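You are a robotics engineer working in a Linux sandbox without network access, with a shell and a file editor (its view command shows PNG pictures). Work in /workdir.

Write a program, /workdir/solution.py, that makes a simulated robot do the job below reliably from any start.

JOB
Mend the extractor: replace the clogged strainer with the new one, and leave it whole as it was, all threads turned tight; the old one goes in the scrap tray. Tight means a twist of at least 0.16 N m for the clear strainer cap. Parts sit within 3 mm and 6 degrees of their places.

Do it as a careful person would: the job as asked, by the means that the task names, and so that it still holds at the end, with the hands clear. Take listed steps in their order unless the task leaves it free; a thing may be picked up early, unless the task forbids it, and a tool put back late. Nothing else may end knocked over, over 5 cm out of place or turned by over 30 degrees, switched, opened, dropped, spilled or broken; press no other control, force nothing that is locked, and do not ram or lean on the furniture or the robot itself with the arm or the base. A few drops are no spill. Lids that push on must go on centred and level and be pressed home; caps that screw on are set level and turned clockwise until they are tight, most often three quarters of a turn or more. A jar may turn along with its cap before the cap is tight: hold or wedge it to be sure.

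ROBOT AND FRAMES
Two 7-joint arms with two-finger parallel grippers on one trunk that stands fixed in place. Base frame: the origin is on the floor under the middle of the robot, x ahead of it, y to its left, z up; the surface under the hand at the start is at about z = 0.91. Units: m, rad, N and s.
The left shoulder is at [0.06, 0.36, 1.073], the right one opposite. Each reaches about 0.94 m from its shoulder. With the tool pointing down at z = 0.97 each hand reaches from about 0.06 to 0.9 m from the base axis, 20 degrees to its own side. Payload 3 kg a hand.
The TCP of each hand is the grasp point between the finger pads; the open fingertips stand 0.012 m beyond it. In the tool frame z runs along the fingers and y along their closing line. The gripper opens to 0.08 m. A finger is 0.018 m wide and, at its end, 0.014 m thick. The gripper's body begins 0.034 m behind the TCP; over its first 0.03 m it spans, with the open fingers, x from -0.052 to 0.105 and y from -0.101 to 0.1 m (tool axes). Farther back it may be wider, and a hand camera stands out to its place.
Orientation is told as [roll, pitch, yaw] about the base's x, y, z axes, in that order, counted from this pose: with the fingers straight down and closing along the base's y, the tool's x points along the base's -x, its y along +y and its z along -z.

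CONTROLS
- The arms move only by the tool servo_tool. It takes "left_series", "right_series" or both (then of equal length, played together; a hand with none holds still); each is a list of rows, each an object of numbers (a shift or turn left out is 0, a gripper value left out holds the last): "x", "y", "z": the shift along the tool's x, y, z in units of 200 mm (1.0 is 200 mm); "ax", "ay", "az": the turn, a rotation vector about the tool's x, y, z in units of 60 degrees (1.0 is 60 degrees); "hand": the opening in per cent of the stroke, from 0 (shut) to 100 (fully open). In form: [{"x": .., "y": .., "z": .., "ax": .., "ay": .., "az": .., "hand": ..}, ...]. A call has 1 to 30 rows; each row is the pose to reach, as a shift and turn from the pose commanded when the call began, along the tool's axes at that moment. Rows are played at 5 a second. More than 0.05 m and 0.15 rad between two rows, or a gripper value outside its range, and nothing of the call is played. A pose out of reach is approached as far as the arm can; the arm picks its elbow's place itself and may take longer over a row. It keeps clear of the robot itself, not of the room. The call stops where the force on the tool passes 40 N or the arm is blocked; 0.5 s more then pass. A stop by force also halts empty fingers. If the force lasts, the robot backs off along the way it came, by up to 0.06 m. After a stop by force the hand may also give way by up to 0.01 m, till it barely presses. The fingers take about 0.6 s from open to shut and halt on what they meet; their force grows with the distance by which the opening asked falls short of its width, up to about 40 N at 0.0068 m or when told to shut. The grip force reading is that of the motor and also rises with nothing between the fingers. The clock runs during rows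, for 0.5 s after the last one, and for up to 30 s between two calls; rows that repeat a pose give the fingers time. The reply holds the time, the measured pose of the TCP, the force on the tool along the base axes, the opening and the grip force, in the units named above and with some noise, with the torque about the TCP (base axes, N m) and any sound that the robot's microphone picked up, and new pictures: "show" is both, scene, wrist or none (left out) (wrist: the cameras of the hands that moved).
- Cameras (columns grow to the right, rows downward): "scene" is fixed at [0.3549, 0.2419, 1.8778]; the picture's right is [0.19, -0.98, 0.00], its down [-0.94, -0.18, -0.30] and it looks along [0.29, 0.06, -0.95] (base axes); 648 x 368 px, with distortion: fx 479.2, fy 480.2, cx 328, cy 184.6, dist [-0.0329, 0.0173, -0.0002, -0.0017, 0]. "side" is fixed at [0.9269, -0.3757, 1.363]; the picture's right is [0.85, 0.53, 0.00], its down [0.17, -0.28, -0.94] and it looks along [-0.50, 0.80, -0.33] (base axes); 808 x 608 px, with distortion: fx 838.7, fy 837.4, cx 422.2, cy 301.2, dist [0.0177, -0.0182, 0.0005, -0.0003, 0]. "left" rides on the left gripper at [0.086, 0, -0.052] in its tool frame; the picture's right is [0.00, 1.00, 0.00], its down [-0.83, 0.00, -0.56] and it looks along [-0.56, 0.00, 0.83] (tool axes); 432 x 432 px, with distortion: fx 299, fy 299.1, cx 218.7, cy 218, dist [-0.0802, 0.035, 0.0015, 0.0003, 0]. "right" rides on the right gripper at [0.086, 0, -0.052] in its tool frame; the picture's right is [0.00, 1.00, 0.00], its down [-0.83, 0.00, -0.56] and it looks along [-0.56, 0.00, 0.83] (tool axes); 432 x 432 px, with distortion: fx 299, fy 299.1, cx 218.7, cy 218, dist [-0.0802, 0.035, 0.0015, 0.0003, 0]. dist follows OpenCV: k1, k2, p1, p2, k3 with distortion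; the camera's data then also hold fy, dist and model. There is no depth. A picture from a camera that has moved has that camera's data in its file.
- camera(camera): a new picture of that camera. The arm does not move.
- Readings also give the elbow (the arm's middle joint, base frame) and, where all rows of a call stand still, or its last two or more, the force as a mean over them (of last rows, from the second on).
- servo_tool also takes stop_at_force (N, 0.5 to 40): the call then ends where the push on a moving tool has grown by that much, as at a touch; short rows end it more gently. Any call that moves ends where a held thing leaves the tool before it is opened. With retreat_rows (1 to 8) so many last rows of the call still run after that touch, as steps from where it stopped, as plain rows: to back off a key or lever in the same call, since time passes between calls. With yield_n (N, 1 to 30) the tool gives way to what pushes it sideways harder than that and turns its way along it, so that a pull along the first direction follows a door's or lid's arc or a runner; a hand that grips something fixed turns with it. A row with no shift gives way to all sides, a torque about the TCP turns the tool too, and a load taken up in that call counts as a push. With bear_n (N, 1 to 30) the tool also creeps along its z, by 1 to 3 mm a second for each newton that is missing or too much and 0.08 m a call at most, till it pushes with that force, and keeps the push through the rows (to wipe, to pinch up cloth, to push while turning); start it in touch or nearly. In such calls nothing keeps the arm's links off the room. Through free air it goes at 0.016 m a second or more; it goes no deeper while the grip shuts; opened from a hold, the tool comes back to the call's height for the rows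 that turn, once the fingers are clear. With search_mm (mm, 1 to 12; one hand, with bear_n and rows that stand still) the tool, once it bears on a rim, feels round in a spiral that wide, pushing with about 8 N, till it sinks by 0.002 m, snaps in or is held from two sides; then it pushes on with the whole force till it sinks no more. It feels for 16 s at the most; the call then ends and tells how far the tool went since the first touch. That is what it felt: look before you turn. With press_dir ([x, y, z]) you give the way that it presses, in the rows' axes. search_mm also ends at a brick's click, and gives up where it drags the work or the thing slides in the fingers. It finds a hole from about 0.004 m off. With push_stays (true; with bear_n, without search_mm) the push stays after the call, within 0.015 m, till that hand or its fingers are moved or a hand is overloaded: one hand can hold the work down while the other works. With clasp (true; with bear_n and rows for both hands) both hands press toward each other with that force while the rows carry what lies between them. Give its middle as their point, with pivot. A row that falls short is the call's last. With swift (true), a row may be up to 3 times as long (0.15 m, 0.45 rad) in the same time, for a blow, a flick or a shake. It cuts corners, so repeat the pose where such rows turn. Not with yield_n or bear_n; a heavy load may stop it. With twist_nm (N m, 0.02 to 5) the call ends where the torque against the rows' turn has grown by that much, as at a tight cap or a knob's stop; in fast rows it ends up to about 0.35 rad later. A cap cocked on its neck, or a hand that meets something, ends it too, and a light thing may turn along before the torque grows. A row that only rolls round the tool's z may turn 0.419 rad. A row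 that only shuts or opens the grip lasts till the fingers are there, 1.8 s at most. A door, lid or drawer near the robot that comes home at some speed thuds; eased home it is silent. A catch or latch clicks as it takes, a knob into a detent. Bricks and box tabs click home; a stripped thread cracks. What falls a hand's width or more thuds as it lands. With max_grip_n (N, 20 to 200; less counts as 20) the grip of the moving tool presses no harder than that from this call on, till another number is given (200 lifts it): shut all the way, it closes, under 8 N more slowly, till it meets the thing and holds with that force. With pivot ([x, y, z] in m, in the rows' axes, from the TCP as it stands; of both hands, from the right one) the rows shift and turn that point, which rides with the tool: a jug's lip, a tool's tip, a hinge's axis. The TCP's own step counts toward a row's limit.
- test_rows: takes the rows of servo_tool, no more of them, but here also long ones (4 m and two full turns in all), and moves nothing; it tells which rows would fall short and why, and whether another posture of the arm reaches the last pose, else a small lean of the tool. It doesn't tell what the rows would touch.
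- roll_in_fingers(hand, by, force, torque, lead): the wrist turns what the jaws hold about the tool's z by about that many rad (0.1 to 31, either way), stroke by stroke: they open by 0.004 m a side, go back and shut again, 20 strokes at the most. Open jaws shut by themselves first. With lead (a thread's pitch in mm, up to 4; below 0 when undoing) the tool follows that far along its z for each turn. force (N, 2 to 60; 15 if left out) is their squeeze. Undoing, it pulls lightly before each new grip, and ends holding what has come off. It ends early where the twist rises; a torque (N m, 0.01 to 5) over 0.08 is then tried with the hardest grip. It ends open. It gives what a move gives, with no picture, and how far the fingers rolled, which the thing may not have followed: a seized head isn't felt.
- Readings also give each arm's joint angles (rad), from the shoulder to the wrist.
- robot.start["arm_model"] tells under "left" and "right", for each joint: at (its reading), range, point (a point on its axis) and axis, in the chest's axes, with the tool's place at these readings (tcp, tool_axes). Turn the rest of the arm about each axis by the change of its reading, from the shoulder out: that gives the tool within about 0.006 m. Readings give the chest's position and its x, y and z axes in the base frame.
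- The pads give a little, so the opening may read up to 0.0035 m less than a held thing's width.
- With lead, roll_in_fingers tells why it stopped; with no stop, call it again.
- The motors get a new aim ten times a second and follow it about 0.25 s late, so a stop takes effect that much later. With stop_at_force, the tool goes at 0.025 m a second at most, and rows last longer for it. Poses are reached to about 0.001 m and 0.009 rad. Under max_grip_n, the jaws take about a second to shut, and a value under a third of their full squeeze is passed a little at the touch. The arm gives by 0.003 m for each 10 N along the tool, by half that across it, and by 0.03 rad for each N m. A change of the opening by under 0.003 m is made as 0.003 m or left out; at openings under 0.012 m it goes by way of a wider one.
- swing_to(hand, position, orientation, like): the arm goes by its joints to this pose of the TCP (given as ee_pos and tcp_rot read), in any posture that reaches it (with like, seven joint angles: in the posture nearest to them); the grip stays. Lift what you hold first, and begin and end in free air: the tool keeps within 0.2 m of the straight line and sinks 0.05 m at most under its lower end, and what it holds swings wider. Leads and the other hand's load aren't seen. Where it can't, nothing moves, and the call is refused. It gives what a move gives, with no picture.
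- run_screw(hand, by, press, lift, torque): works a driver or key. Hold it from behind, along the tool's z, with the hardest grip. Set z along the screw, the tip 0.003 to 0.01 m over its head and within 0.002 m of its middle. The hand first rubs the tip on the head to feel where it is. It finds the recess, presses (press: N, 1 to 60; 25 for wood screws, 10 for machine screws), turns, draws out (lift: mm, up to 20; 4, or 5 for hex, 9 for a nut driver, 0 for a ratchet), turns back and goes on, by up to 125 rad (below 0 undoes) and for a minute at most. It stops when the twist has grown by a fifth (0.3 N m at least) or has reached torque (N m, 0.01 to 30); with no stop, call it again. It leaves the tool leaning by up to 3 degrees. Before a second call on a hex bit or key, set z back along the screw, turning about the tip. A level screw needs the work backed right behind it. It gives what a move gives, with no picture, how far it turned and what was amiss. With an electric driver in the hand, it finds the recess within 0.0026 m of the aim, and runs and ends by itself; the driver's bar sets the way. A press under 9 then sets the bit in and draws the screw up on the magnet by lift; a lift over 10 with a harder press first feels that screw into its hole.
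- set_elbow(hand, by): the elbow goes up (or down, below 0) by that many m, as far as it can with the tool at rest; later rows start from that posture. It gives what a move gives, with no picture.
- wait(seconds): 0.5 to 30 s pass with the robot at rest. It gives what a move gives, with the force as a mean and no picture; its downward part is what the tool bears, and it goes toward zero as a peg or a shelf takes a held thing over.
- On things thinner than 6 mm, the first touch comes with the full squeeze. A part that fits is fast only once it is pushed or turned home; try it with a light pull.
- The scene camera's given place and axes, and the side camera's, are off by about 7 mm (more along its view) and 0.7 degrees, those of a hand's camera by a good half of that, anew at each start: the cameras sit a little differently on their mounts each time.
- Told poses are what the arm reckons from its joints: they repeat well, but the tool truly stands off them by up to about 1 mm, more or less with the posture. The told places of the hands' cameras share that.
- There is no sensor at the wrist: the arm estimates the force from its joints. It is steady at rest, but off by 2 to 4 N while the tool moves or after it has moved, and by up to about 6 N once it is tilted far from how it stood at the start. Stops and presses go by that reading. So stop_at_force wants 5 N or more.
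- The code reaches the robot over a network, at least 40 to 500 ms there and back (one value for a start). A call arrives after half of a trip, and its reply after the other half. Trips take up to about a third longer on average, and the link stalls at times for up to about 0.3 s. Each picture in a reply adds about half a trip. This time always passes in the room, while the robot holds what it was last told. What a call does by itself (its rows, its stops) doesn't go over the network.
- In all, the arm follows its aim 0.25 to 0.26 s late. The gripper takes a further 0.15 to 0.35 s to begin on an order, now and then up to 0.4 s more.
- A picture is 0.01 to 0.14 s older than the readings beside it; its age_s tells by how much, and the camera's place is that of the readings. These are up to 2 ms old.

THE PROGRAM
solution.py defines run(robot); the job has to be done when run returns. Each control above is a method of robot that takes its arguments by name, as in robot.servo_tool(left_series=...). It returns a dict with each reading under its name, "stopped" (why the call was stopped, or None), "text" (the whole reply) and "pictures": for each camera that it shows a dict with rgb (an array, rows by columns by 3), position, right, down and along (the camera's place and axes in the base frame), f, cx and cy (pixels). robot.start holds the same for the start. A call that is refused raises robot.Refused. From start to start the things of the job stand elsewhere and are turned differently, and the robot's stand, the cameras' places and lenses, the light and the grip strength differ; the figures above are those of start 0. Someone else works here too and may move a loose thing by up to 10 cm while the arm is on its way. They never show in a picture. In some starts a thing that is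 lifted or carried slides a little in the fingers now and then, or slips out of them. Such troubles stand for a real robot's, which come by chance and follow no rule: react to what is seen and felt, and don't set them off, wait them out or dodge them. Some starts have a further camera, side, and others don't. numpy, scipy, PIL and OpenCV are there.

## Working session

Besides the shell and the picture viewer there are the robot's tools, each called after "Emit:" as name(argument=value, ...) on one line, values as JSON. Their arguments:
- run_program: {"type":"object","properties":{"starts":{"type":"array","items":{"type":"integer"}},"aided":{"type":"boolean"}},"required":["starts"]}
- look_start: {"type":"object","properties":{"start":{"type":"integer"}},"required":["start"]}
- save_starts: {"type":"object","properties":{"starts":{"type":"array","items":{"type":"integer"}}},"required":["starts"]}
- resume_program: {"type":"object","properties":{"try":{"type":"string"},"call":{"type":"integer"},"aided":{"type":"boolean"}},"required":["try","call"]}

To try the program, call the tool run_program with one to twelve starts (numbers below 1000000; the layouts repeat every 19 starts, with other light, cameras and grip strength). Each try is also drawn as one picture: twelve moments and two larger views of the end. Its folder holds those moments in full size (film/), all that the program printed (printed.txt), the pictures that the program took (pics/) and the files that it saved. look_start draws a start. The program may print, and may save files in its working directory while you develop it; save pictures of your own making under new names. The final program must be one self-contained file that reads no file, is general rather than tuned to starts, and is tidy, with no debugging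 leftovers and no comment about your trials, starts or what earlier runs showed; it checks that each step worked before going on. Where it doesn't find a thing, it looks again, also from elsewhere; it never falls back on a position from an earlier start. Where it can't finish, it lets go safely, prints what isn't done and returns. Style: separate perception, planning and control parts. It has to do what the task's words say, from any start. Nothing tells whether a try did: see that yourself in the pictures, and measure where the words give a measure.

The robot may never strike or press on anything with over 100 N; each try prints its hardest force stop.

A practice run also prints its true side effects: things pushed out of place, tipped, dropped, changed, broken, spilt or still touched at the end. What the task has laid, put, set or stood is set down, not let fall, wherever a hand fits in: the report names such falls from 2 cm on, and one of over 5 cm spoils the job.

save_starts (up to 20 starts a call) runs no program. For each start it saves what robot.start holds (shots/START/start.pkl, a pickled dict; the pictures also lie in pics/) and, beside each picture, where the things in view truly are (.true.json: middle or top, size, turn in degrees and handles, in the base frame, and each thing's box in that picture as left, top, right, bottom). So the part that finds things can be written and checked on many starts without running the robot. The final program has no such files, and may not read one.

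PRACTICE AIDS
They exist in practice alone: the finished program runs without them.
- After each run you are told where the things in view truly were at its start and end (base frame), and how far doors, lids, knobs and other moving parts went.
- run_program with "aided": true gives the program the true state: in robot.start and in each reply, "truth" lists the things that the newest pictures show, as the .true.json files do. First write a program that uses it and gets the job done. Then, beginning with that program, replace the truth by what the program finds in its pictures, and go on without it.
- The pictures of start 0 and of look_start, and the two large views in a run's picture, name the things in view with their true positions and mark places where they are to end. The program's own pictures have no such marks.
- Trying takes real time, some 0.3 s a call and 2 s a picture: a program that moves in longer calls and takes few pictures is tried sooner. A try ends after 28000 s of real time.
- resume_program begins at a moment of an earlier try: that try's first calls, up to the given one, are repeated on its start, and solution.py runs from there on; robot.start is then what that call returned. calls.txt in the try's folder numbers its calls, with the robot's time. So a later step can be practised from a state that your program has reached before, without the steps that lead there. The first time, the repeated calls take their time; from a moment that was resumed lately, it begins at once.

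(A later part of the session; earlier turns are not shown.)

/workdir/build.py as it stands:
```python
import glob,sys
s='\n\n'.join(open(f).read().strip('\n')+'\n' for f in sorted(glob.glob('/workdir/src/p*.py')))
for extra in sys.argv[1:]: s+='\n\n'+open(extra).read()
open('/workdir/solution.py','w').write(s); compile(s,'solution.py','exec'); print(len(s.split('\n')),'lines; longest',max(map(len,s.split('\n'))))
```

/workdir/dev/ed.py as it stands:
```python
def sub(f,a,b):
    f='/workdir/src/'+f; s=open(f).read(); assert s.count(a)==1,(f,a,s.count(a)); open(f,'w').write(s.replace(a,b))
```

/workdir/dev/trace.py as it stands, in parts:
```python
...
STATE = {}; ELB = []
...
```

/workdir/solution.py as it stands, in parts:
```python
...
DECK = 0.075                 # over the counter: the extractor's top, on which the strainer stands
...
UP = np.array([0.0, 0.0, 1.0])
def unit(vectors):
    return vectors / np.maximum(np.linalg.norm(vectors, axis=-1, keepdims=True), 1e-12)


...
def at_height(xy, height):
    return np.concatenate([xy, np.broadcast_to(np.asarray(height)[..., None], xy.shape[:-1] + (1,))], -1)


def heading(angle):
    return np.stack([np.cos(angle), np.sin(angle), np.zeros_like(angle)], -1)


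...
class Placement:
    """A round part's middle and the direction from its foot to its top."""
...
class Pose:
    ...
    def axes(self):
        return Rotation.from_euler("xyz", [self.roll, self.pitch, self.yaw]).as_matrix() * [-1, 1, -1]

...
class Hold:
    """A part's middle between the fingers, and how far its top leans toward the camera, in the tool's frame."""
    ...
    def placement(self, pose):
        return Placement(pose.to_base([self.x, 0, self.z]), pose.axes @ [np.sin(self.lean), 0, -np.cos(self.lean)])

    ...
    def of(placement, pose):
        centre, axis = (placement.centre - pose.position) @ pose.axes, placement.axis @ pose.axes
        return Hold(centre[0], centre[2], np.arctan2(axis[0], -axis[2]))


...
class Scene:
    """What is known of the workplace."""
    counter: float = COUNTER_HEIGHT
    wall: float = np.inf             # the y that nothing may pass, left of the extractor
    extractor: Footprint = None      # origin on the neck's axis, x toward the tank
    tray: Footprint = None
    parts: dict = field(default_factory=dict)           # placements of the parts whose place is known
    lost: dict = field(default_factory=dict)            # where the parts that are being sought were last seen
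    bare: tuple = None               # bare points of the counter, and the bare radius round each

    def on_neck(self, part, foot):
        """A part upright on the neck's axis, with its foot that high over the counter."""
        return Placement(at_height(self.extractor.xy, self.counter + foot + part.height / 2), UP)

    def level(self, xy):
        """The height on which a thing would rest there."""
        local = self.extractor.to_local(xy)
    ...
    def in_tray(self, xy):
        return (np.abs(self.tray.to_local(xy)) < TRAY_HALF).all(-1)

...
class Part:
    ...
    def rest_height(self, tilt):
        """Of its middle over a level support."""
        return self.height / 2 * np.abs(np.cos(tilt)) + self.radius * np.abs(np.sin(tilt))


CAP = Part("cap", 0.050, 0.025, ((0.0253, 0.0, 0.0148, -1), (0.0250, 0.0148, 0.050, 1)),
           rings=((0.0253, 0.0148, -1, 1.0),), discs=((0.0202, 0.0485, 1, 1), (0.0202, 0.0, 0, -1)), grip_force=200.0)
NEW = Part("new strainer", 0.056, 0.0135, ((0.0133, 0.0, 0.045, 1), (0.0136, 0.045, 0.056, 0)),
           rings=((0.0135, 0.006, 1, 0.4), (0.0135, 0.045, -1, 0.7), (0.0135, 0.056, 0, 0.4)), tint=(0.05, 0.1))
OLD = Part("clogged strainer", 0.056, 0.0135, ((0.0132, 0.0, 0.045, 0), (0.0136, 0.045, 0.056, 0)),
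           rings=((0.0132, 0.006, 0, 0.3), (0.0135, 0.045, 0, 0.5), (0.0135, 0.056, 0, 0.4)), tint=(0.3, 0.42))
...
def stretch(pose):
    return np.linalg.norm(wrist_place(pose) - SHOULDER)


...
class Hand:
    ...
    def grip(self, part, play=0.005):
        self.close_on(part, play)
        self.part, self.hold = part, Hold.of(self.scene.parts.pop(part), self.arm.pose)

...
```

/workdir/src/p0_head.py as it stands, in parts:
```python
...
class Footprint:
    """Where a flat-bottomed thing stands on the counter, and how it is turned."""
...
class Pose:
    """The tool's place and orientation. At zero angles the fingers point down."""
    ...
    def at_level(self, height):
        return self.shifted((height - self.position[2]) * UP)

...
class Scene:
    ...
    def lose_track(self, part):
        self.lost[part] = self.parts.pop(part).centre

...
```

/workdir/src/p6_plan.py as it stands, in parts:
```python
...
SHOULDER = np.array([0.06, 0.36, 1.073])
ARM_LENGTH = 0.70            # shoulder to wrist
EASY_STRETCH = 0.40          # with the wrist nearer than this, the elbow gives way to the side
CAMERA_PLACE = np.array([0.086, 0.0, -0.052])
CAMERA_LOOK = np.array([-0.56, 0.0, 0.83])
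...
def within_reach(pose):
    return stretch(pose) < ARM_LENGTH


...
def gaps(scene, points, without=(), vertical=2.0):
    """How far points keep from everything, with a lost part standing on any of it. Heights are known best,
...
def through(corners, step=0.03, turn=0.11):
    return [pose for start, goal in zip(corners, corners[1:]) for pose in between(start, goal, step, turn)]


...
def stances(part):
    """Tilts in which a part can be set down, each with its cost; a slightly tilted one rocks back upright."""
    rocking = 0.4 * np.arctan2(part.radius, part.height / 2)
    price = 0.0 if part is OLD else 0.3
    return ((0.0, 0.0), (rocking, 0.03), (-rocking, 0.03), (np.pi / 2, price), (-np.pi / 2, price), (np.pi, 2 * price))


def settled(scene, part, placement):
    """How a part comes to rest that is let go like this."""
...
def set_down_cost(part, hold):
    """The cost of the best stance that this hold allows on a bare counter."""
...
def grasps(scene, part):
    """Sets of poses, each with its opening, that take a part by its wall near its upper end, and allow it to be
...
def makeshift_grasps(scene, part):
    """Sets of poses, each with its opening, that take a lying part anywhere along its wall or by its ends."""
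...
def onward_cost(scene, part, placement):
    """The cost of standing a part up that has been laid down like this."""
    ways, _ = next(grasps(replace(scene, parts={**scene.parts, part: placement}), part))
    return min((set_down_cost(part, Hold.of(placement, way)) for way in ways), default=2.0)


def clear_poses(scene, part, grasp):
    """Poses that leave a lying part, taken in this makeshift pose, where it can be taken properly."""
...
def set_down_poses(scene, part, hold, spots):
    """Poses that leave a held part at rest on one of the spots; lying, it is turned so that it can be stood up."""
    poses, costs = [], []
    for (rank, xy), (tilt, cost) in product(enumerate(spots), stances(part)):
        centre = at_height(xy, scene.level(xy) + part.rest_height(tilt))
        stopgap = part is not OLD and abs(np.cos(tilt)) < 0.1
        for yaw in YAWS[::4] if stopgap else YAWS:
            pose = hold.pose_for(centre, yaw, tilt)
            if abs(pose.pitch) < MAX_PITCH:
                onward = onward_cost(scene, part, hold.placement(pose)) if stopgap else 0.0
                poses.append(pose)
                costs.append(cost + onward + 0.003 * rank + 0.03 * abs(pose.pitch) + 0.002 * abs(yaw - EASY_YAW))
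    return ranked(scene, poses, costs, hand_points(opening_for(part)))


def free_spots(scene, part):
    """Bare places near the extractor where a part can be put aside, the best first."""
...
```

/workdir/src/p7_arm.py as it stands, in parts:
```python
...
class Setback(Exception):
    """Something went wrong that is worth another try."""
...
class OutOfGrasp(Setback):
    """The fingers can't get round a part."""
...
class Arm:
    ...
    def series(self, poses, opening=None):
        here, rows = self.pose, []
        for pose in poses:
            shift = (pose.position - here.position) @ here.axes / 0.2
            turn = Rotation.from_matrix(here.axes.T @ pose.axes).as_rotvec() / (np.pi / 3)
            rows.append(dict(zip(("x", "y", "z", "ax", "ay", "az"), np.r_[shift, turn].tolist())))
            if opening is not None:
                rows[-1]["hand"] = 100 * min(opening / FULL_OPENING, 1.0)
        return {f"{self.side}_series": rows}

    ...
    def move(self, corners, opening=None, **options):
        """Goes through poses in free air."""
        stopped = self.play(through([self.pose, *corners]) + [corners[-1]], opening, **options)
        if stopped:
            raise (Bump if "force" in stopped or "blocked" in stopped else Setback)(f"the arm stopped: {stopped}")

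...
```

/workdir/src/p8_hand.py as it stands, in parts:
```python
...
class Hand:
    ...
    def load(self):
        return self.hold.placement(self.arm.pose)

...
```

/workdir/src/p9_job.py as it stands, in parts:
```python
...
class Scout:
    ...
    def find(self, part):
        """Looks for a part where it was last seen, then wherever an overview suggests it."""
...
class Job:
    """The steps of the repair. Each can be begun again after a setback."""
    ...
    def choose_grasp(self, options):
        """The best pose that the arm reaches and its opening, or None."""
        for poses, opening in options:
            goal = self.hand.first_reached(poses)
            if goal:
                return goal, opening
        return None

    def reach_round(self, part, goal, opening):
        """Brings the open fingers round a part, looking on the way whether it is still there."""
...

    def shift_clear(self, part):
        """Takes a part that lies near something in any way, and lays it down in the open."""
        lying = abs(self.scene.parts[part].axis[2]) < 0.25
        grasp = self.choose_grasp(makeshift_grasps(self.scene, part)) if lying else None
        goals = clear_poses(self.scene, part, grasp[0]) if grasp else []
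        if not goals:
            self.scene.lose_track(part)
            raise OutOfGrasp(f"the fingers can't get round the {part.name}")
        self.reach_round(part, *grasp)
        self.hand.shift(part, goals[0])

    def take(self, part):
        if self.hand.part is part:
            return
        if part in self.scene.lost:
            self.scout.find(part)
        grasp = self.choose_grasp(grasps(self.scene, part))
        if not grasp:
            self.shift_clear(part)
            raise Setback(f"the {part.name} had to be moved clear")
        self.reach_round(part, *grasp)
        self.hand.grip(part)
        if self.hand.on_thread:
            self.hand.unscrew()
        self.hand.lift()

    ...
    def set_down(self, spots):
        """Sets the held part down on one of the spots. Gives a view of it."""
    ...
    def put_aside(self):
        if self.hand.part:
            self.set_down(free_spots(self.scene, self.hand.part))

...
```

View /workdir/v/m.png

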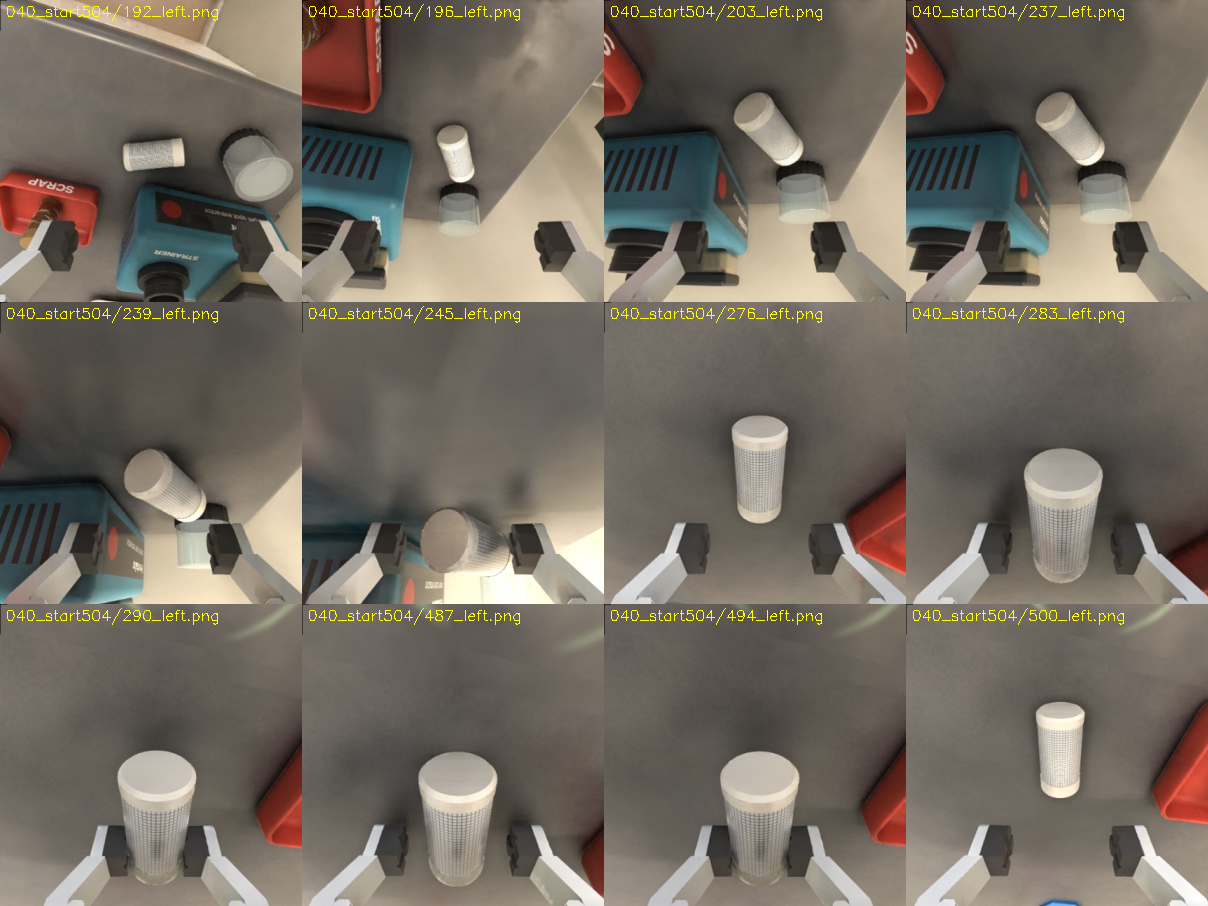

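```bash
cd /workdir && cat > dev/x_reach.py <<'E'
def run(robot):
    job = STATE['job'] = Job(robot); h = job.hand; a = job.arm; sc = job.scene
    sc.counter = .9102; sc.extractor = Footprint(np.array([0.6305, 0.4426]), 1.56); sc.wall = .4426 + .168
    sc.tray = Footprint(np.array([0.645, 0.3054]), 1.57)
    print([j['range'] for j in robot.start['arm_model']['left']['joints']] if 'arm_model' in robot.start else list(robot.start)[:30])
    a.move([a.pose.at_level(1.15), Pose(np.array([.55, .28, 1.15]), .2)])
    out = []
    for x, y in [(.67, .174), (.5, .39), (.33, .3), (.78, .33), (.5, .1)]:
        for pitch, z in [(-.4, .927), (0, .927), (.7, .927), (1.17, .955), (-.7, .957)]:
            line = ''
            for yaw in np.arange(-3.4, 2.7, .3):
                pose = Pose(np.array([x, y, z]), yaw, pitch)
                corners = [a.pose, pose.at_level(1.1), pose]
                try: t = robot.test_rows(**a.series(through(corners, .2, .6)))['text']
                except robot.Refused as r: t = 'refused ' + str(r)
                ok = 'every row is in reach' in t
                line += ('#' if within_reach(pose) else '+') if ok else ('X' if within_reach(pose) else '.')
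                out.append((x, y, z, yaw, pitch, ok, t))
            print(x, y, '%5.2f' % pitch, line)
    pickle.dump(out, open('reach.pkl', 'wb'))
E
python3 build.py dev/trace.py dev/x_reach.py
```

```text
1839 lines; longest 235
```

Emit:
resume_program(try="040_start504", call=257)

```text
start 504: the program crashed; ended at 543 s after 0 calls; force stops 0; side effects: none; picture: runs/042_start504/film.png
truly, at the start (base frame, m): strainer middle [0.515, 0.299, 0.938], turned -125.0 degrees; clear strainer cap middle [0.63, 0.442, 1.02], turned -90.0 degrees; clogged strainer middle [0.63, 0.442, 1.013], turned -90.0 degrees; scrap top [0.645, 0.305, 0.914], turned -90.0 degrees; dirty beaker middle [0.78, -0.04, 0.946], turned -30.0 degrees; extractor middle [0.63, 0.485, 0.964], turned -90.0 degrees; scrap tray middle [0.645, 0.305, 0.922], turned -90.0 degrees
truly, at the end (base frame, m): strainer middle [0.653, 0.171, 0.923], turned 101.0 degrees; clear strainer cap middle [0.503, 0.491, 0.935], turned -124.0 degrees; clogged strainer middle [0.644, 0.304, 0.942], turned -85.0 degrees; scrap top [0.645, 0.305, 0.914], turned -90.0 degrees; scrap tray middle [0.645, 0.305, 0.922], turned -90.0 degrees; dirty beaker middle [0.78, -0.04, 0.946], turned -30.0 degrees; top wide drawer middle [0.672, 0.275, 0.752], slid to 0.0 (shut 0.0, open 0.42); medium measuring cylinder middle [0.95, 0.23, 1.01], turned -90.0 degrees; extractor middle [0.63, 0.485, 0.964], turned -90.0 degrees; kitchen scale tare button middle [0.914, 0.415, 0.929], slid to -0.0 (shut 0.0, open 0.002); red-capped buffer bottle middle [1.1, 0.21, 0.979], turned -98.0 degrees; kitchen scale middle [1.0, 0.47, 0.919], turned -90.0 degrees
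truly, parts that move: kitchen scale tare button slides from 0 (shut) to 2 (open) mm: -0 at the start, -0 to -0 on the way, -0 at the end; top wide drawer slides from 0 (shut) to 420 (open) mm: 0 at the start, 0 to 0 on the way, 0 at the end; middle wide drawer slides from 0 (shut) to 420 (open) mm: 0 at the start, 0 to 0 on the way, 0 at the end
Traceback (most recent call last):
  File "solution.py", line 1823, in run
    print([j['range'] for j in robot.start['arm_model']['left']['joints']] if 'arm_model' in robot.start else list(robot.start)[:30])
                               ~~~~~~~~~~~~~~~~~~~~~~~~~~~~~~~~^^^^^^^^^^
KeyError: 'joints'
```

```bash
cd /workdir && sed -i "s/^    print(\[j\['range'\].*/    print(str(robot.start['arm_model']['left'])[:900])/" dev/x_reach.py && python3 build.py dev/trace.py dev/x_reach.py
```

```text
1839 lines; longest 235
```

Emit:
resume_program(try="040_start504", call=257)

```text
start 504: the program ran to its end; ended at 694 s after 526 calls; force stops 0; side effects: none; picture: runs/043_start504/film.png
truly, at the start (base frame, m): strainer middle [0.515, 0.299, 0.938], turned -125.0 degrees; clear strainer cap middle [0.63, 0.442, 1.02], turned -90.0 degrees; clogged strainer middle [0.63, 0.442, 1.013], turned -90.0 degrees; scrap top [0.645, 0.305, 0.914], turned -90.0 degrees; dirty beaker middle [0.78, -0.04, 0.946], turned -30.0 degrees; extractor middle [0.63, 0.485, 0.964], turned -90.0 degrees; scrap tray middle [0.645, 0.305, 0.922], turned -90.0 degrees
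truly, at the end (base frame, m): strainer middle [0.653, 0.171, 0.923], turned 101.0 degrees; clear strainer cap middle [0.503, 0.491, 0.935], turned -124.0 degrees; clogged strainer middle [0.644, 0.304, 0.942], turned -85.0 degrees; scrap top [0.645, 0.305, 0.914], turned -90.0 degrees; scrap tray middle [0.645, 0.305, 0.922], turned -90.0 degrees; extractor middle [0.63, 0.485, 0.964], turned -90.0 degrees; top wide drawer middle [0.672, 0.275, 0.752], slid to 0.0 (shut 0.0, open 0.42); medium measuring cylinder middle [0.95, 0.23, 1.01], turned -90.0 degrees; dirty beaker middle [0.78, -0.04, 0.946], turned -30.0 degrees; kitchen scale tare button middle [0.914, 0.415, 0.929], slid to -0.0 (shut 0.0, open 0.002)
truly, parts that move: top wide drawer slides from 0 (shut) to 420 (open) mm: 0 at the start, 0 to 0 on the way, 0 at the end; kitchen scale tare button slides from 0 (shut) to 2 (open) mm: -0 at the start, -0 to -0 on the way, -0 at the end
{'at': [-0.00087, -1.0636, -0.07103, 2.58082, -0.06353, 1.6242, -0.03944], 'range': [[-2.86234, 2.86234], [-1.72788, 1.72788], [-2.86234, 2.86234], [0.10472, 3.03687], [-2.86234, 2.86234], [-0.57596, 3.12414], [-3.64774, 2.07694]], 'point': [[0.06, 0.36, 0.0], [0.06, 0.36, 0.0], [-0.2162, 0.3598, 0.1535], [-0.1763, 0.3657, 0.2254], [0.2024, 0.3854, 0.3277], [0.2024, 0.3854, 0.3277], [0.2902, 0.389, 0.2206]], 'axis': [[0.0, 0.0, -1.0], [-0.0008, 1.0, 0.0], [0.8741, 0.0007, -0.4857], [-0.0353, 0.9974, -0.0621], [-0.9979, -0.0386, -0.0523], [-0.0387, 0.9993, 0.0014], [0.0012, -0.0013, 1.0]], 'slides': [False, False, False, False, False, False, False], 'tcp': [0.2901, 0.3891, 0.1206], 'tool_axes': [[-1.0, 0.0007, 0.0012], [0.0007, 1.0, 0.0013], [-0.0012, 0.0013, -1.0]]}
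0.67 0.174 -0.40 XX##################X
0.67 0.174  0.00 XX##################X
0.67 0.174  0.70 XX#######X..X########
0.67 0.174  1.17 ########......#######
0.67 0.174 -0.70 ..#################X.
0.5 0.39 -0.40 #X###################
0.5 0.39  0.00 #X###################
0.5 0.39  0.70 #X###################
0.5 0.39  1.17 #X###################
0.5 0.39 -0.70 #X###################
0.33 0.3 -0.40 #X#####XXXXXXXX######
0.33 0.3  0.00 XX###################
0.33 0.3  0.70 XXXXX#############XXX
0.33 0.3  1.17 XXXX##############XXX
0.33 0.3 -0.70 #X#####XXXXXXXX######
0.78 0.33 -0.40 ....###############X.
0.78 0.33  0.00 XX##################X
0.78 0.33  0.70 #X######........#####
0.78 0.33  1.17 #######.........#####
0.78 0.33 -0.70 .....#############...
0.5 0.1 -0.40 XX##################X
0.5 0.1  0.00 XX##################X
0.5 0.1  0.70 XX##################X
0.5 0.1  1.17 #####################
0.5 0.1 -0.70 XX##################X
```

```bash
cd /workdir && python3 - <<'E'
import pickle
o=pickle.load(open('runs/043_start504/reach.pkl','rb'))
for x,y,z,yaw,p,ok,t in o:
    if (x,y)==(.5,.39) and p==0 and yaw<-2.7 or (x,y)==(.67,.174) and p==-.4 and (yaw<-2.7 or yaw>2.2) or (x,y)==(.33,.3) and abs(yaw-.2)<.01 and p==-.4 or (x,y)==(.33,.3) and abs(yaw+2.5)<.01 and p==.7 or (x,y)==(.67,.174) and p==.7 and abs(yaw+.7)<.01: print(x,y,'%.1f'%yaw,p,t[:420].replace('\n',' | '),'\n')
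E
```

```text
0.67 0.174 -3.4 -0.4 left hand would fall short: row 7, 8 (row 7: joint 7 at its end (1 is at the shoulder); short by 0.003 m and 0.489 rad; another posture of the arm reaches the last pose) 

0.67 0.174 -3.1 -0.4 left hand would fall short: row 6, 7 (row 6: joint 7 at its end (1 is at the shoulder); short by 0.004 m and 0.803 rad; another posture of the arm reaches the last pose) 

0.67 0.174 -2.8 -0.4 every row is in reach 

0.67 0.174 2.3 -0.4 every row is in reach 

0.67 0.174 2.6 -0.4 left hand would fall short: row 5, 6 (row 5: joint 7 at its end (1 is at the shoulder); short by 0.012 m and 0.175 rad; another posture of the arm reaches the last pose) 

0.67 0.174 -0.7 0.7 left hand would fall short: row 2 (row 2: the arm is stretched; short by 0.01 m and 0.052 rad; another posture of the arm reaches the last pose) 

0.5 0.39 -3.4 0 every row is in reach 

0.5 0.39 -3.1 0 left hand would fall short: row 6, 7 (row 6: joint 2, 7 at its end (1 is at the shoulder); short by 0.001 m and 0.052 rad; another posture of the arm reaches the last pose) 

0.5 0.39 -2.8 0 every row is in reach 

0.33 0.3 0.2 -0.4 left hand would fall short: row 3 (row 3: joint 2, 4 at its end (1 is at the shoulder); short by 0.107 m and 0.0 rad; another posture of the arm reaches the last pose) 

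0.33 0.3 -2.5 0.7 left hand would fall short: row 6 (row 6: the arm would meet the robot's body; short by 0.119 m and 0.0 rad; another posture of the arm reaches the last pose) 
```

```bash
cd /workdir && python3 build.py >/dev/null && python3 - <<'E'
import pickle,sys
sys.path.insert(0,'.')
from solution import *
o=pickle.load(open('runs/043_start504/reach.pkl','rb'))
r=[(stretch(Pose(np.array([x,y,z]),yaw,p)),ok,x,round(yaw,1),p) for x,y,z,yaw,p,ok,t in o if -2.9<yaw<2.4]
print('near', [('%.2f'%s,int(ok)) for s,ok,*_ in sorted(r) if s<.26])
print('far', [('%.3f'%s,int(ok)) for s,ok,*_ in sorted(r) if .685<s<.72])
for n,pos in (('NEW',[.309,.481,.955]),('tray',[.311,.337,.96])): print(n,[round(stretch(Pose(np.array(pos),.2,p)),2) for p in (-.3,-.1,0,.2)])
E
cat > /tmp/e.py <<'E'
import sys; sys.path.insert(0,'dev')
from ed import sub
sub('p7_arm.py','''        here, rows = self.pose, []
        for pose in poses:
            shift = (pose.position - here.position) @ here.axes / 0.2
            turn = Rotation.from_matrix(here.axes.T @ pose.axes).as_rotvec() / (np.pi / 3)
            rows.append(dict(zip(("x", "y", "z", "ax", "ay", "az"), np.r_[shift, turn].tolist())))
''','''        """Rows for these poses. A turn is counted on beyond half a circle, so that it keeps its way."""
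        here, rows, turn = self.pose, [], np.zeros(3)
        for pose in poses:
            shift = (pose.position - here.position) @ here.axes
            short = Rotation.from_matrix(here.axes.T @ pose.axes).as_rotvec()
            turn = min(short, short - 2 * np.pi * unit(short), key=lambda way: np.linalg.norm(way - turn))
            rows.append(dict(zip(("x", "y", "z", "ax", "ay", "az"), np.r_[shift / 0.2, turn / (np.pi / 3)].tolist())))
''')
E
python3 /tmp/e.py; sed -i 's/Pose(np.array(\[.55, .28, 1.15\]), .2)/Pose(np.array([.55, .38, 1.15]), 1.7)/; s/^    print(str(robot.start.*//; s/for x, y in .*/for x, y in [(.67, .174), (.5, .39), (.33, .3)]:/' dev/x_reach.py && python3 build.py dev/trace.py dev/x_reach.py
```

```text
near [('0.08', 0), ('0.08', 0), ('0.09', 0), ('0.09', 0), ('0.09', 0), ('0.09', 0), ('0.10', 0), ('0.10', 0), ('0.11', 0), ('0.12', 0), ('0.12', 0), ('0.12', 0), ('0.12', 0), ('0.13', 0), ('0.13', 0), ('0.13', 0), ('0.14', 0), ('0.14', 0), ('0.14', 0), ('0.14', 0), ('0.15', 0), ('0.16', 0), ('0.16', 0), ('0.17', 0), ('0.17', 0), ('0.18', 1), ('0.19', 1), ('0.19', 1), ('0.19', 1), ('0.20', 1), ('0.20', 1), ('0.20', 1), ('0.20', 1), ('0.20', 1), ('0.20', 1), ('0.20', 1), ('0.20', 1), ('0.20', 1), ('0.20', 1), ('0.20', 1), ('0.20', 1), ('0.20', 1), ('0.20', 1), ('0.20', 1), ('0.20', 1), ('0.20', 1), ('0.20', 1), ('0.20', 1), ('0.20', 1), ('0.21', 1), ('0.21', 1), ('0.21', 1), ('0.22', 1), ('0.22', 1), ('0.24', 1), ('0.24', 1), ('0.24', 1), ('0.24', 1), ('0.24', 1), ('0.24', 1), ('0.25', 1), ('0.25', 1), ('0.25', 1), ('0.25', 1), ('0.25', 1), ('0.25', 1), ('0.25', 1), ('0.26', 1), ('0.26', 1), ('0.26', 1)]
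far [('0.687', 1), ('0.689', 1), ('0.690', 1), ('0.691', 1), ('0.692', 0), ('0.692', 0), ('0.698', 0), ('0.699', 1), ('0.700', 0), ('0.706', 0), ('0.706', 0), ('0.707', 0), ('0.709', 0), ('0.715', 0), ('0.720', 0)]
NEW [np.float64(0.14), np.float64(0.19), np.float64(0.21), np.float64(0.25)]
tray [np.float64(0.13), np.float64(0.17), np.float64(0.19), np.float64(0.23)]
1841 lines; longest 235
```

Emit:
resume_program(try="040_start504", call=257)

```text
start 504: the program ran to its end; ended at 638 s after 316 calls; force stops 0; side effects: none; picture: runs/044_start504/film.png
truly, at the start (base frame, m): strainer middle [0.515, 0.299, 0.938], turned -125.0 degrees; clear strainer cap middle [0.63, 0.442, 1.02], turned -90.0 degrees; clogged strainer middle [0.63, 0.442, 1.013], turned -90.0 degrees; scrap top [0.645, 0.305, 0.914], turned -90.0 degrees; dirty beaker middle [0.78, -0.04, 0.946], turned -30.0 degrees; extractor middle [0.63, 0.485, 0.964], turned -90.0 degrees; scrap tray middle [0.645, 0.305, 0.922], turned -90.0 degrees
truly, at the end (base frame, m): strainer middle [0.653, 0.171, 0.923], turned 101.0 degrees; clogged strainer middle [0.644, 0.304, 0.942], turned -85.0 degrees; scrap top [0.645, 0.305, 0.914], turned -90.0 degrees; extractor middle [0.63, 0.485, 0.964], turned -90.0 degrees; scrap tray middle [0.645, 0.305, 0.922], turned -90.0 degrees; kitchen scale tare button middle [0.914, 0.415, 0.929], slid to -0.0 (shut 0.0, open 0.002); top wide drawer middle [0.672, 0.275, 0.752], slid to 0.0 (shut 0.0, open 0.42)
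truly, parts that move: top wide drawer slides from 0 (shut) to 420 (open) mm: 0 at the start, 0 to 0 on the way, 0 at the end; kitchen scale tare button slides from 0 (shut) to 2 (open) mm: -0 at the start, -0 to -0 on the way, -0 at the end
0.67 0.174 -0.40 ####################X
0.67 0.174  0.00 ####################X
0.67 0.174  0.70 #########X..X########
0.67 0.174  1.17 #######X......#######
0.67 0.174 -0.70 ..#################X.
0.5 0.39 -0.40 #####################
0.5 0.39  0.00 #####################
0.5 0.39  0.70 #####################
0.5 0.39  1.17 #####################
0.5 0.39 -0.70 #####################
0.33 0.3 -0.40 #######XXXXXXXX######
0.33 0.3  0.00 #####################
0.33 0.3  0.70 XXXXX#############XXX
0.33 0.3  1.17 XXXX##############XXX
0.33 0.3 -0.70 #######XXXXXXXX######
```

```bash
cd /workdir && cat > /tmp/e.py <<'E'
import sys; sys.path.insert(0,'dev')
from ed import sub
sub('p6_plan.py','''ARM_LENGTH = 0.70            # shoulder to wrist
EASY_STRETCH = 0.40          # with the wrist nearer than this, the elbow gives way to the side
''','''STRETCHES = (0.175, 0.695)   # the least and the most from shoulder to wrist
EASY_STRETCH = 0.40          # with the wrist nearer than this, the elbow gives way to the side
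WRIST_STOP = 1.9             # the last joint's end, as a yaw from the arm's bearing
''')
sub('p6_plan.py','''    return stretch(pose) < ARM_LENGTH
''','''    x, y, _ = pose.position - SHOULDER
    return STRETCHES[0] < stretch(pose) < STRETCHES[1] and pose.yaw - np.arctan2(y, x) < WRIST_STOP
''')
sub('p6_plan.py','''    """The cost of standing a part up that has been laid down like this."""
    ways, _ = next(grasps(replace(scene, parts={**scene.parts, part: placement}), part))
    return min((set_down_cost(part, Hold.of(placement, way)) for way in ways), default=2.0)
''','''    """The cost of standing a part up that has been laid down like this. Ways of lying that were tried cost more."""
    ways, _ = next(grasps(replace(scene, parts={**scene.parts, part: placement}), part))
    tried = sum(placement.axis @ axis > 0.85 for axis in scene.taken)
    return min((set_down_cost(part, Hold.of(placement, way)) for way in ways), default=2.0) + 0.1 * tried
''')
sub('p3_scene.py','''    bare: tuple = None ''','''    taken: list = field(default_factory=list)           # the axes of parts as they were picked up
    bare: tuple = None ''')
sub('p9_job.py','''        self.hand.grip(part)
        if self.hand.on_thread''','''        self.hand.grip(part)
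        self.scene.taken.append(self.hand.load.axis)
        if self.hand.on_thread''')
E
python3 /tmp/e.py && python3 build.py && cat > dev/t_sim.py <<'E'
import pickle, sys, time, glob, re
sys.path.insert(0,'/workdir')
from solution import *
np.set_printoptions(precision=3, suppress=True, linewidth=200)
part={'new':NEW,'cap':CAP}[sys.argv[1]]; rng=np.random.default_rng(int(sys.argv[2])); N=int(sys.argv[3])
runs=sorted(glob.glob('/workdir/runs/028_*')+glob.glob('/workdir/runs/035_*')+glob.glob('/workdir/runs/041_*'))
def scene(r):
    bare,neck,tray=pickle.load(open(r+'/bare.pkl','rb'))
    yaw=float(re.search(r'find_tray.*yaw=np.float64\(([-\d.]+)',open(r+'/log.txt').read()).group(1))
    sc=Scene(extractor=Footprint(neck,1.57),tray=Footprint(tray,yaw),wall=neck[1]+.168,bare=bare)
    sc.parts={OLD:Placement(at_height(tray,.942),UP)}
    if part is NEW: sc.parts[CAP]=Placement(at_height(free_spots(sc,CAP)[0],.935),UP)
    else: sc.parts[NEW]=sc.on_neck(NEW,DECK)
    return sc
def first(options):
    for poses,o in options:
        if poses: return poses[0]
def sim(sc):
    story=''
    for _ in range(7):
        pl=sc.parts[part]; g=first(grasps(sc,part))
        if not g:
            g=first(makeshift_grasps(sc,part)) if abs(pl.axis[2])<.25 else None
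            goals=clear_poses(sc,part,g) if g else []
            if not goals: return story+'X'
            sc.parts[part]=Placement(pl.centre+goals[0].position-g.position,heading(pl.azimuth+goals[0].yaw-g.yaw)); story+='m'; continue
        h=Hold.of(sc.parts.pop(part),g); sc.taken.append(pl.axis)
        if abs(h.lean)<.15: return story+'.'
        sd=set_down_poses(sc,part,h,free_spots(sc,part))
        if not sd: return story+'R'
        sc.parts[part]=settled(sc,part,h.placement(sd[0])); z=sc.parts[part].axis[2]
        story+='u' if z>.7 else 'd' if z<-.7 else 'l'
    return story+'LOOP'
for i in range(N):
    r=runs[rng.integers(len(runs))]; sc=scene(r); xy,room=sc.bare
    while True:
        k=rng.integers(len(xy))
        if np.linalg.norm(xy[k]-sc.extractor.xy)>.22 or room[k]<.02 or sc.in_tray(xy[k]): continue
        kind=rng.random(); axis=heading(np.array(rng.uniform(-3.14,3.14))) if kind<(.9 if part is NEW else .6) else -UP
        pl=Placement(at_height(xy[k],.91+part.rest_height(np.arccos(axis[2]))),axis)
        pts=pl.centre+np.array([-.5,0,.5])[:,None]*(part.height-part.radius)*axis*[1,1,0]
        if gaps(sc,pts,vertical=100).min()>part.radius: break
    sc.parts[part]=pl; t=time.time(); s=sim(sc)
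    print(s,r[-3:],sc.extractor.xy,pl.centre[:2],'az %.0f tilt %.0f'%(np.degrees(pl.azimuth),np.degrees(pl.tilt)),'%.0fs'%(time.time()-t),flush=True)
E
(timeout 540 python3 dev/t_sim.py new 1 200 > /tmp/sim_new.txt &  timeout 540 python3 dev/t_sim.py cap 1 200 > /tmp/sim_cap.txt; wait); for f in new cap; do cut -d' ' -f1 /tmp/sim_$f.txt | sort | uniq -c | sort -rn | tr '\n' ';'; echo; done
```

```text
Traceback (most recent call last):
  File "/tmp/e.py", line 21, in <module>
    sub('p3_scene.py','''    bare: tuple = None ''','''    taken: list = field(default_factory=list)           # the axes of parts as they were picked up
    ~~~^^^^^^^^^^^^^^^^^^^^^^^^^^^^^^^^^^^^^^^^^^^^^^^^^^^^^^^^^^^^^^^^^^^^^^^^^^^^^^^^^^^^^^^^^^^^^^^^^^^^^^^^^^^^^^^^^^^^^^^^^^^^^^^^^^^^^^^^^^^^^^^^^^
  File "/workdir/dev/ed.py", line 2, in sub
    f='/workdir/src/'+f; s=open(f).read(); assert s.count(a)==1,(f,a,s.count(a)); open(f,'w').write(s.replace(a,b))
                                                  ^^^^^^^^^^^^^
AssertionError: ('/workdir/src/p3_scene.py', '    bare: tuple = None ', 0)
python3.13: can't open file '/workdir/dev/t_sim.py': [Errno 2] No such file or directory
python3.13: can't open file '/workdir/dev/t_sim.py': [Errno 2] No such file or directory
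```

```bash
cd /workdir && cat > /tmp/e.py <<'E'
import sys; sys.path.insert(0,'dev')
from ed import sub
sub('p0_head.py','''    bare: tuple = None ''','''    taken: list = field(default_factory=list)           # the axes of parts as they were picked up
    bare: tuple = None ''')
sub('p9_job.py','''        self.hand.grip(part)
        if self.hand.on_thread''','''        self.hand.grip(part)
        self.scene.taken.append(self.hand.load.axis)
        if self.hand.on_thread''')
E
python3 /tmp/e.py && python3 build.py; cat > dev/t_sim.py <<'E'
import pickle, sys, time, glob, re
sys.path.insert(0,'/workdir')
from solution import *
np.set_printoptions(precision=3, suppress=True, linewidth=200)
part={'new':NEW,'cap':CAP}[sys.argv[1]]; rng=np.random.default_rng(int(sys.argv[2])); N=int(sys.argv[3])
runs=sorted(glob.glob('/workdir/runs/028_*')+glob.glob('/workdir/runs/035_*')+glob.glob('/workdir/runs/041_*'))
def scene(r):
    bare,neck,tray=pickle.load(open(r+'/bare.pkl','rb'))
    yaw=float(re.search(r'find_tray.*yaw=np.float64\(([-\d.]+)',open(r+'/log.txt').read()).group(1))
    sc=Scene(extractor=Footprint(neck,1.57),tray=Footprint(tray,yaw),wall=neck[1]+.168,bare=bare)
    sc.parts={OLD:Placement(at_height(tray,.942),UP)}
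    if part is NEW: sc.parts[CAP]=Placement(at_height(free_spots(sc,CAP)[0],.935),UP)
    else: sc.parts[NEW]=sc.on_neck(NEW,DECK)
    return sc
def first(options):
    for poses,o in options:
        if poses: return poses[0]
def sim(sc):
    story=''
    for _ in range(7):
        pl=sc.parts[part]; g=first(grasps(sc,part))
        if not g:
            g=first(makeshift_grasps(sc,part)) if abs(pl.axis[2])<.25 else None
            goals=clear_poses(sc,part,g) if g else []
            if not goals: return story+'X'
            sc.parts[part]=Placement(pl.centre+goals[0].position-g.position,heading(pl.azimuth+goals[0].yaw-g.yaw)); story+='m'; continue
        h=Hold.of(sc.parts.pop(part),g); sc.taken.append(pl.axis)
        if abs(h.lean)<.15: return story+'.'
        sd=set_down_poses(sc,part,h,free_spots(sc,part))
        if not sd: return story+'R'
        sc.parts[part]=settled(sc,part,h.placement(sd[0])); z=sc.parts[part].axis[2]
        story+='u' if z>.7 else 'd' if z<-.7 else 'l'
    return story+'LOOP'
if __name__=='__main__':
  for i in range(N):
    r=runs[rng.integers(len(runs))]; sc=scene(r); xy,room=sc.bare
    while True:
        k=rng.integers(len(xy))
        if np.linalg.norm(xy[k]-sc.extractor.xy)>.22 or room[k]<.02 or sc.in_tray(xy[k]): continue
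        kind=rng.random(); axis=heading(np.array(rng.uniform(-3.14,3.14))) if kind<(.9 if part is NEW else .6) else -UP
        pl=Placement(at_height(xy[k],.91+part.rest_height(np.arccos(axis[2]))),axis)
        pts=pl.centre+np.array([-.5,0,.5])[:,None]*(part.height-part.radius)*axis*[1,1,0]
        if gaps(sc,pts,vertical=100).min()>part.radius: break
    sc.parts[part]=pl; t=time.time(); s=sim(sc)
    print(s,r[-3:],sc.extractor.xy,pl.centre[:2],'az %.0f tilt %.0f'%(np.degrees(pl.azimuth),np.degrees(pl.tilt)),'%.0fs'%(time.time()-t),flush=True)
E
export OMP_NUM_THREADS=1 OPENBLAS_NUM_THREADS=1; (timeout 540 python3 dev/t_sim.py new 1 200 > /tmp/sim_new.txt &  timeout 540 python3 dev/t_sim.py cap 1 200 > /tmp/sim_cap.txt; wait); for f in new cap; do cut -d' ' -f1 /tmp/sim_$f.txt | sort | uniq -c | sort -rn | tr '\n' ';'; echo; done
```

```text
1774 lines; longest 119
     34 mu.;     18 u.;     17 lu.;     13 X;      7 dddddddLOOP;
     23 lu.;     17 mu.;     16 u.;      4 muu.;      2 luu.;      2 dlu.;      2 X;
```

```bash
cd /workdir && grep -h "^X\|LOOP" /tmp/sim_new.txt | sort; echo; grep -h "^X\|LOOP" /tmp/sim_cap.txt; grep -n "^NEW\|^CAP\|^OLD" -A3 src/p2_outline.py | head -30
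```

```text
X 402 [0.781 0.392] [0.673 0.424] az -109 tilt 90 0s
X 402 [0.781 0.392] [0.889 0.34 ] az -150 tilt 90 0s
X 402 [0.781 0.392] [0.961 0.36 ] az -47 tilt 90 0s
X 403 [0.731 0.393] [0.802 0.325] az -102 tilt 90 0s
X 405 [0.681 0.442] [0.537 0.526] az -16 tilt 90 0s
X 405 [0.681 0.442] [0.553 0.426] az 103 tilt 90 0s
X 407 [0.729 0.392] [0.873 0.46 ] az 84 tilt 90 0s
X 408 [0.681 0.441] [0.556 0.477] az -78 tilt 90 0s
X 410 [0.729 0.391] [0.613 0.495] az -22 tilt 90 0s
X 411 [0.429 0.492] [0.325 0.58 ] az 27 tilt 90 0s
X 412 [0.729 0.392] [0.933 0.413] az -48 tilt 90 0s
X 413 [0.73  0.391] [0.894 0.491] az 110 tilt 90 0s
X 415 [0.729 0.392] [0.593 0.464] az -12 tilt 90 0s
dddddddLOOP 401 [0.629 0.392] [0.569 0.268] az -180 tilt 180 4s
dddddddLOOP 406 [0.631 0.391] [0.794 0.311] az -180 tilt 180 5s
dddddddLOOP 409 [0.631 0.443] [0.458 0.519] az -180 tilt 180 5s
dddddddLOOP 410 [0.729 0.391] [0.605 0.467] az -180 tilt 180 4s
dddddddLOOP 411 [0.429 0.492] [0.529 0.416] az -180 tilt 180 5s
dddddddLOOP 412 [0.729 0.392] [0.901 0.293] az -180 tilt 180 9s
dddddddLOOP 412 [0.729 0.392] [0.937 0.369] az -180 tilt 180 9s

X 412 [0.729 0.392] [0.885 0.477] az -107 tilt 90 0s
X 504 [0.631 0.443] [0.539 0.551] az -180 tilt 180 1s
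23:CAP = Part("cap", 0.050, 0.025, ((0.0253, 0.0, 0.0148, -1), (0.0250, 0.0148, 0.050, 1)),
24-           rings=((0.0253, 0.0148, -1, 1.0),), discs=((0.0202, 0.0485, 1, 1), (0.0202, 0.0, 0, -1)), grip_force=200.0)
25:NEW = Part("new strainer", 0.056, 0.0135, ((0.0133, 0.0, 0.045, 1), (0.0136, 0.045, 0.056, 0)),
26-           rings=((0.0135, 0.006, 1, 0.4), (0.0135, 0.045, -1, 0.7), (0.0135, 0.056, 0, 0.4)), tint=(0.05, 0.1))
27:OLD = Part("clogged strainer", 0.056, 0.0135, ((0.0132, 0.0, 0.045, 0), (0.0136, 0.045, 0.056, 0)),
28-           rings=((0.0132, 0.006, 0, 0.3), (0.0135, 0.045, 0, 0.5), (0.0135, 0.056, 0, 0.4)), tint=(0.3, 0.42))
29-FLANGE = Part("flange", 0.010, 0.027, ((0.0269, 0.0, 0.010, -1),))
30-CLOSED = Part("flange with cap", 0.060, 0.027,
```

```bash
cd /workdir && cat > dev/t_sim2.py <<'E'
import sys; sys.argv=['','new','1','0']; sys.path.insert(0,'/workdir/dev')
from t_sim import *
for l in open('/tmp/sim_new.txt'):
    if not l.startswith('X'): continue
    m=re.match(r'X (\d+) \[.*?\] \[(.*?)\] az (\S+)',l); r=[x for x in runs if x.endswith(m.group(1))][0]
    sc=scene(r); xy=np.array(m.group(2).split(),float); cap=sc.parts.pop(CAP)
    sc.parts[NEW]=Placement(at_height(xy,.9235),heading(np.radians(float(m.group(3)))))
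    print(l.strip(),'cap',cap.centre[:2],'d %.3f'%np.linalg.norm(cap.centre[:2]-xy),'without cap:',sim(sc))
E
python3 dev/t_sim2.py
```

```text
X 403 [0.731 0.393] [0.802 0.325] az -102 tilt 90 0s cap [0.598 0.393] d 0.215 without cap: X
X 408 [0.681 0.441] [0.556 0.477] az -78 tilt 90 0s cap [0.548 0.409] d 0.068 without cap: mu.
X 405 [0.681 0.442] [0.553 0.426] az 103 tilt 90 0s cap [0.565 0.362] d 0.065 without cap: mu.
X 402 [0.781 0.392] [0.889 0.34 ] az -150 tilt 90 0s cap [0.661 0.332] d 0.228 without cap: X
X 415 [0.729 0.392] [0.593 0.464] az -12 tilt 90 0s cap [0.597 0.404] d 0.060 without cap: mu.
X 412 [0.729 0.392] [0.933 0.413] az -48 tilt 90 0s cap [0.617 0.257] d 0.353 without cap: X
X 411 [0.429 0.492] [0.325 0.58 ] az 27 tilt 90 0s cap [0.461 0.364] d 0.256 without cap: X
X 402 [0.781 0.392] [0.673 0.424] az -109 tilt 90 0s cap [0.661 0.332] d 0.092 without cap: mu.
X 410 [0.729 0.391] [0.613 0.495] az -22 tilt 90 0s cap [0.605 0.335] d 0.160 without cap: X
X 413 [0.73  0.391] [0.894 0.491] az 110 tilt 90 0s cap [0.594 0.483] d 0.300 without cap: X
X 405 [0.681 0.442] [0.537 0.526] az -16 tilt 90 0s cap [0.565 0.362] d 0.166 without cap: X
X 402 [0.781 0.392] [0.961 0.36 ] az -47 tilt 90 0s cap [0.661 0.332] d 0.301 without cap: X
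X 407 [0.729 0.392] [0.873 0.46 ] az 84 tilt 90 0s cap [0.601 0.464] d 0.272 without cap: X
```

```bash
cd /workdir && cat > /tmp/e.py <<'E'
import sys; sys.path.insert(0,'dev')
from ed import sub
sub('p6_plan.py','''    """Tilts in which a part can be set down, each with its cost; a slightly tilted one rocks back upright."""
''','''    """Tilts in which a part can be set down, each with its cost. A slightly tilted one rocks back upright, and one
    that leans on its top's rim sinks onto its side."""
''')
sub('p6_plan.py','''    return ((0.0, 0.0), (rocking, 0.03), (-rocking, 0.03), (np.pi / 2, price), (-np.pi / 2, price), (np.pi, 2 * price))
''','''    leaning = (rocking, 0.03), (np.pi / 2, price), (2.1, price + 0.15)
    return [(0.0, 0.0), (np.pi, 3 * price)] + [(side * tilt, cost) for tilt, cost in leaning for side in (1, -1)]
''')
sub('p6_plan.py','abs(np.cos(tilt)) < 0.1\n','abs(np.cos(tilt)) < 0.7\n')
sub('p6_plan.py','onward_cost(scene, part, hold.placement(pose)) if stopgap','onward_cost(scene, part, settled(scene, part, hold.placement(pose))) if stopgap')
sub('p9_job.py','''    def shift_clear(self, part):
        """Takes a part that lies near something in any way, and lays it down in the open."""
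        lying = abs(self.scene.parts[part].axis[2]) < 0.25
        grasp = self.choose_grasp(makeshift_grasps(self.scene, part)) if lying else None
        goals = clear_poses(self.scene, part, grasp[0]) if grasp else []
        if not goals:
            self.scene.lose_track(part)
            raise OutOfGrasp(f"the fingers can't get round the {part.name}")
        self.reach_round(part, *grasp)
        self.hand.shift(part, goals[0])

    def take(self, part):
        if self.hand.part is part:
            return
        if part in self.scene.lost:
            self.scout.find(part)
        grasp = self.choose_grasp(grasps(self.scene, part))
        if not grasp:
            self.shift_clear(part)
            raise Setback(f"the {part.name} had to be moved clear")
''','''    def make_room(self, part):
        """Takes a part that lies near something in any way and lays it down in the open, or moves the cap from it."""
        scene, placement = self.scene, self.scene.parts[part]
        grasp = self.choose_grasp(makeshift_grasps(scene, part)) if abs(placement.axis[2]) < 0.25 else None
        goals = clear_poses(scene, part, grasp[0]) if grasp else []
        if goals:
            self.reach_round(part, *grasp)
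            self.hand.shift(part, goals[0])
        elif part is NEW and np.linalg.norm(scene.parts[CAP].centre - placement.centre) < 0.14:
            self.take(CAP)
            self.set_down([xy for xy in free_spots(scene, CAP) if np.linalg.norm(xy - placement.centre[:2]) > 0.15])
        else:
            scene.lose_track(part)
            raise OutOfGrasp(f"the fingers can't get round the {part.name}")

    def take(self, part):
        if self.hand.part is part:
            return
        self.put_aside()
        for lost in list(self.scene.lost):
            self.scout.find(lost)
        grasp = self.choose_grasp(grasps(self.scene, part))
        if not grasp:
            self.make_room(part)
            raise Setback(f"room had to be made round the {part.name}")
''')
sub('../dev/t_sim.py','''            if not goals: return story+'X'
''','''            if not goals and part is NEW and np.linalg.norm(sc.parts[CAP].centre-pl.centre)<.14:
                g=first(grasps(sc,CAP))
                if not g: return story+'cX'
                h=Hold.of(sc.parts.pop(CAP),g); sd=set_down_poses(sc,CAP,h,[xy for xy in free_spots(sc,CAP) if np.linalg.norm(xy-pl.centre[:2])>.15])
                if not sd: return story+'cR'
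                sc.parts[CAP]=settled(sc,CAP,h.placement(sd[0])); story+='c'; continue
            if not goals: return story+'X'
''')
E
python3 /tmp/e.py && python3 build.py; awk 'length>120' src/*.py
export OMP_NUM_THREADS=1 OPENBLAS_NUM_THREADS=1; (timeout 560 python3 dev/t_sim.py new 1 200 > /tmp/sim_new.txt &  timeout 560 python3 dev/t_sim.py cap 1 200 > /tmp/sim_cap.txt; wait); for f in new cap; do cut -d' ' -f1 /tmp/sim_$f.txt | sort | uniq -c | sort -rn | tr '\n' ';'; echo; done
```

```text
1781 lines; longest 119
     17 mu.;     11 lu.;      5 u.;      2 cmu.;      1 X;
     13 lu.;     11 mu.;      9 u.;      1 muu.;      1 X;
```

```bash
cd /workdir && sed 's/kind=rng.random()/kind=1/' dev/t_sim.py > dev/t_sim3.py; export OMP_NUM_THREADS=1 OPENBLAS_NUM_THREADS=1; (timeout 300 python3 dev/t_sim3.py new 2 14 > /tmp/sim_new.txt &  timeout 300 python3 dev/t_sim3.py cap 2 14 > /tmp/sim_cap.txt; wait); for f in new cap; do cut -d' ' -f1 /tmp/sim_$f.txt | sort | uniq -c | sort -rn | tr '\n' ';'; echo; done
cat > dev/x_res504.py <<'E'
def prepare_test(robot, job):
    sc = job.scene
    job.arm.mount_error = np.array([-0.0018, -0.0025, -0.0034, -0.0001, 0.0038, -0.012])
    sc.counter = .9102; sc.extractor = Footprint(np.array([0.6305, 0.4426]), 1.56); sc.wall = .4426 + .168
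    sc.tray = Footprint(np.array([0.645, 0.3054]), 1.57)
    sc.bare = pickle.load(open('/workdir/runs/041_start504/bare.pkl', 'rb'))[0]
    sc.parts = {CAP: Placement(np.array([.503, .491, .935]), UP), OLD: Placement(np.array([.644, .304, .942]), UP)}
    sc.lost = {NEW: np.array([.57, .38, 1.03])}
    job.prepare = job.take_cap_off = job.discard_old_strainer = lambda: None
E
python3 build.py dev/trace.py dev/x_res504.py
```

```text
     13 lu.;
     12 lu.;      1 luu.;      1 X;
1842 lines; longest 235
```

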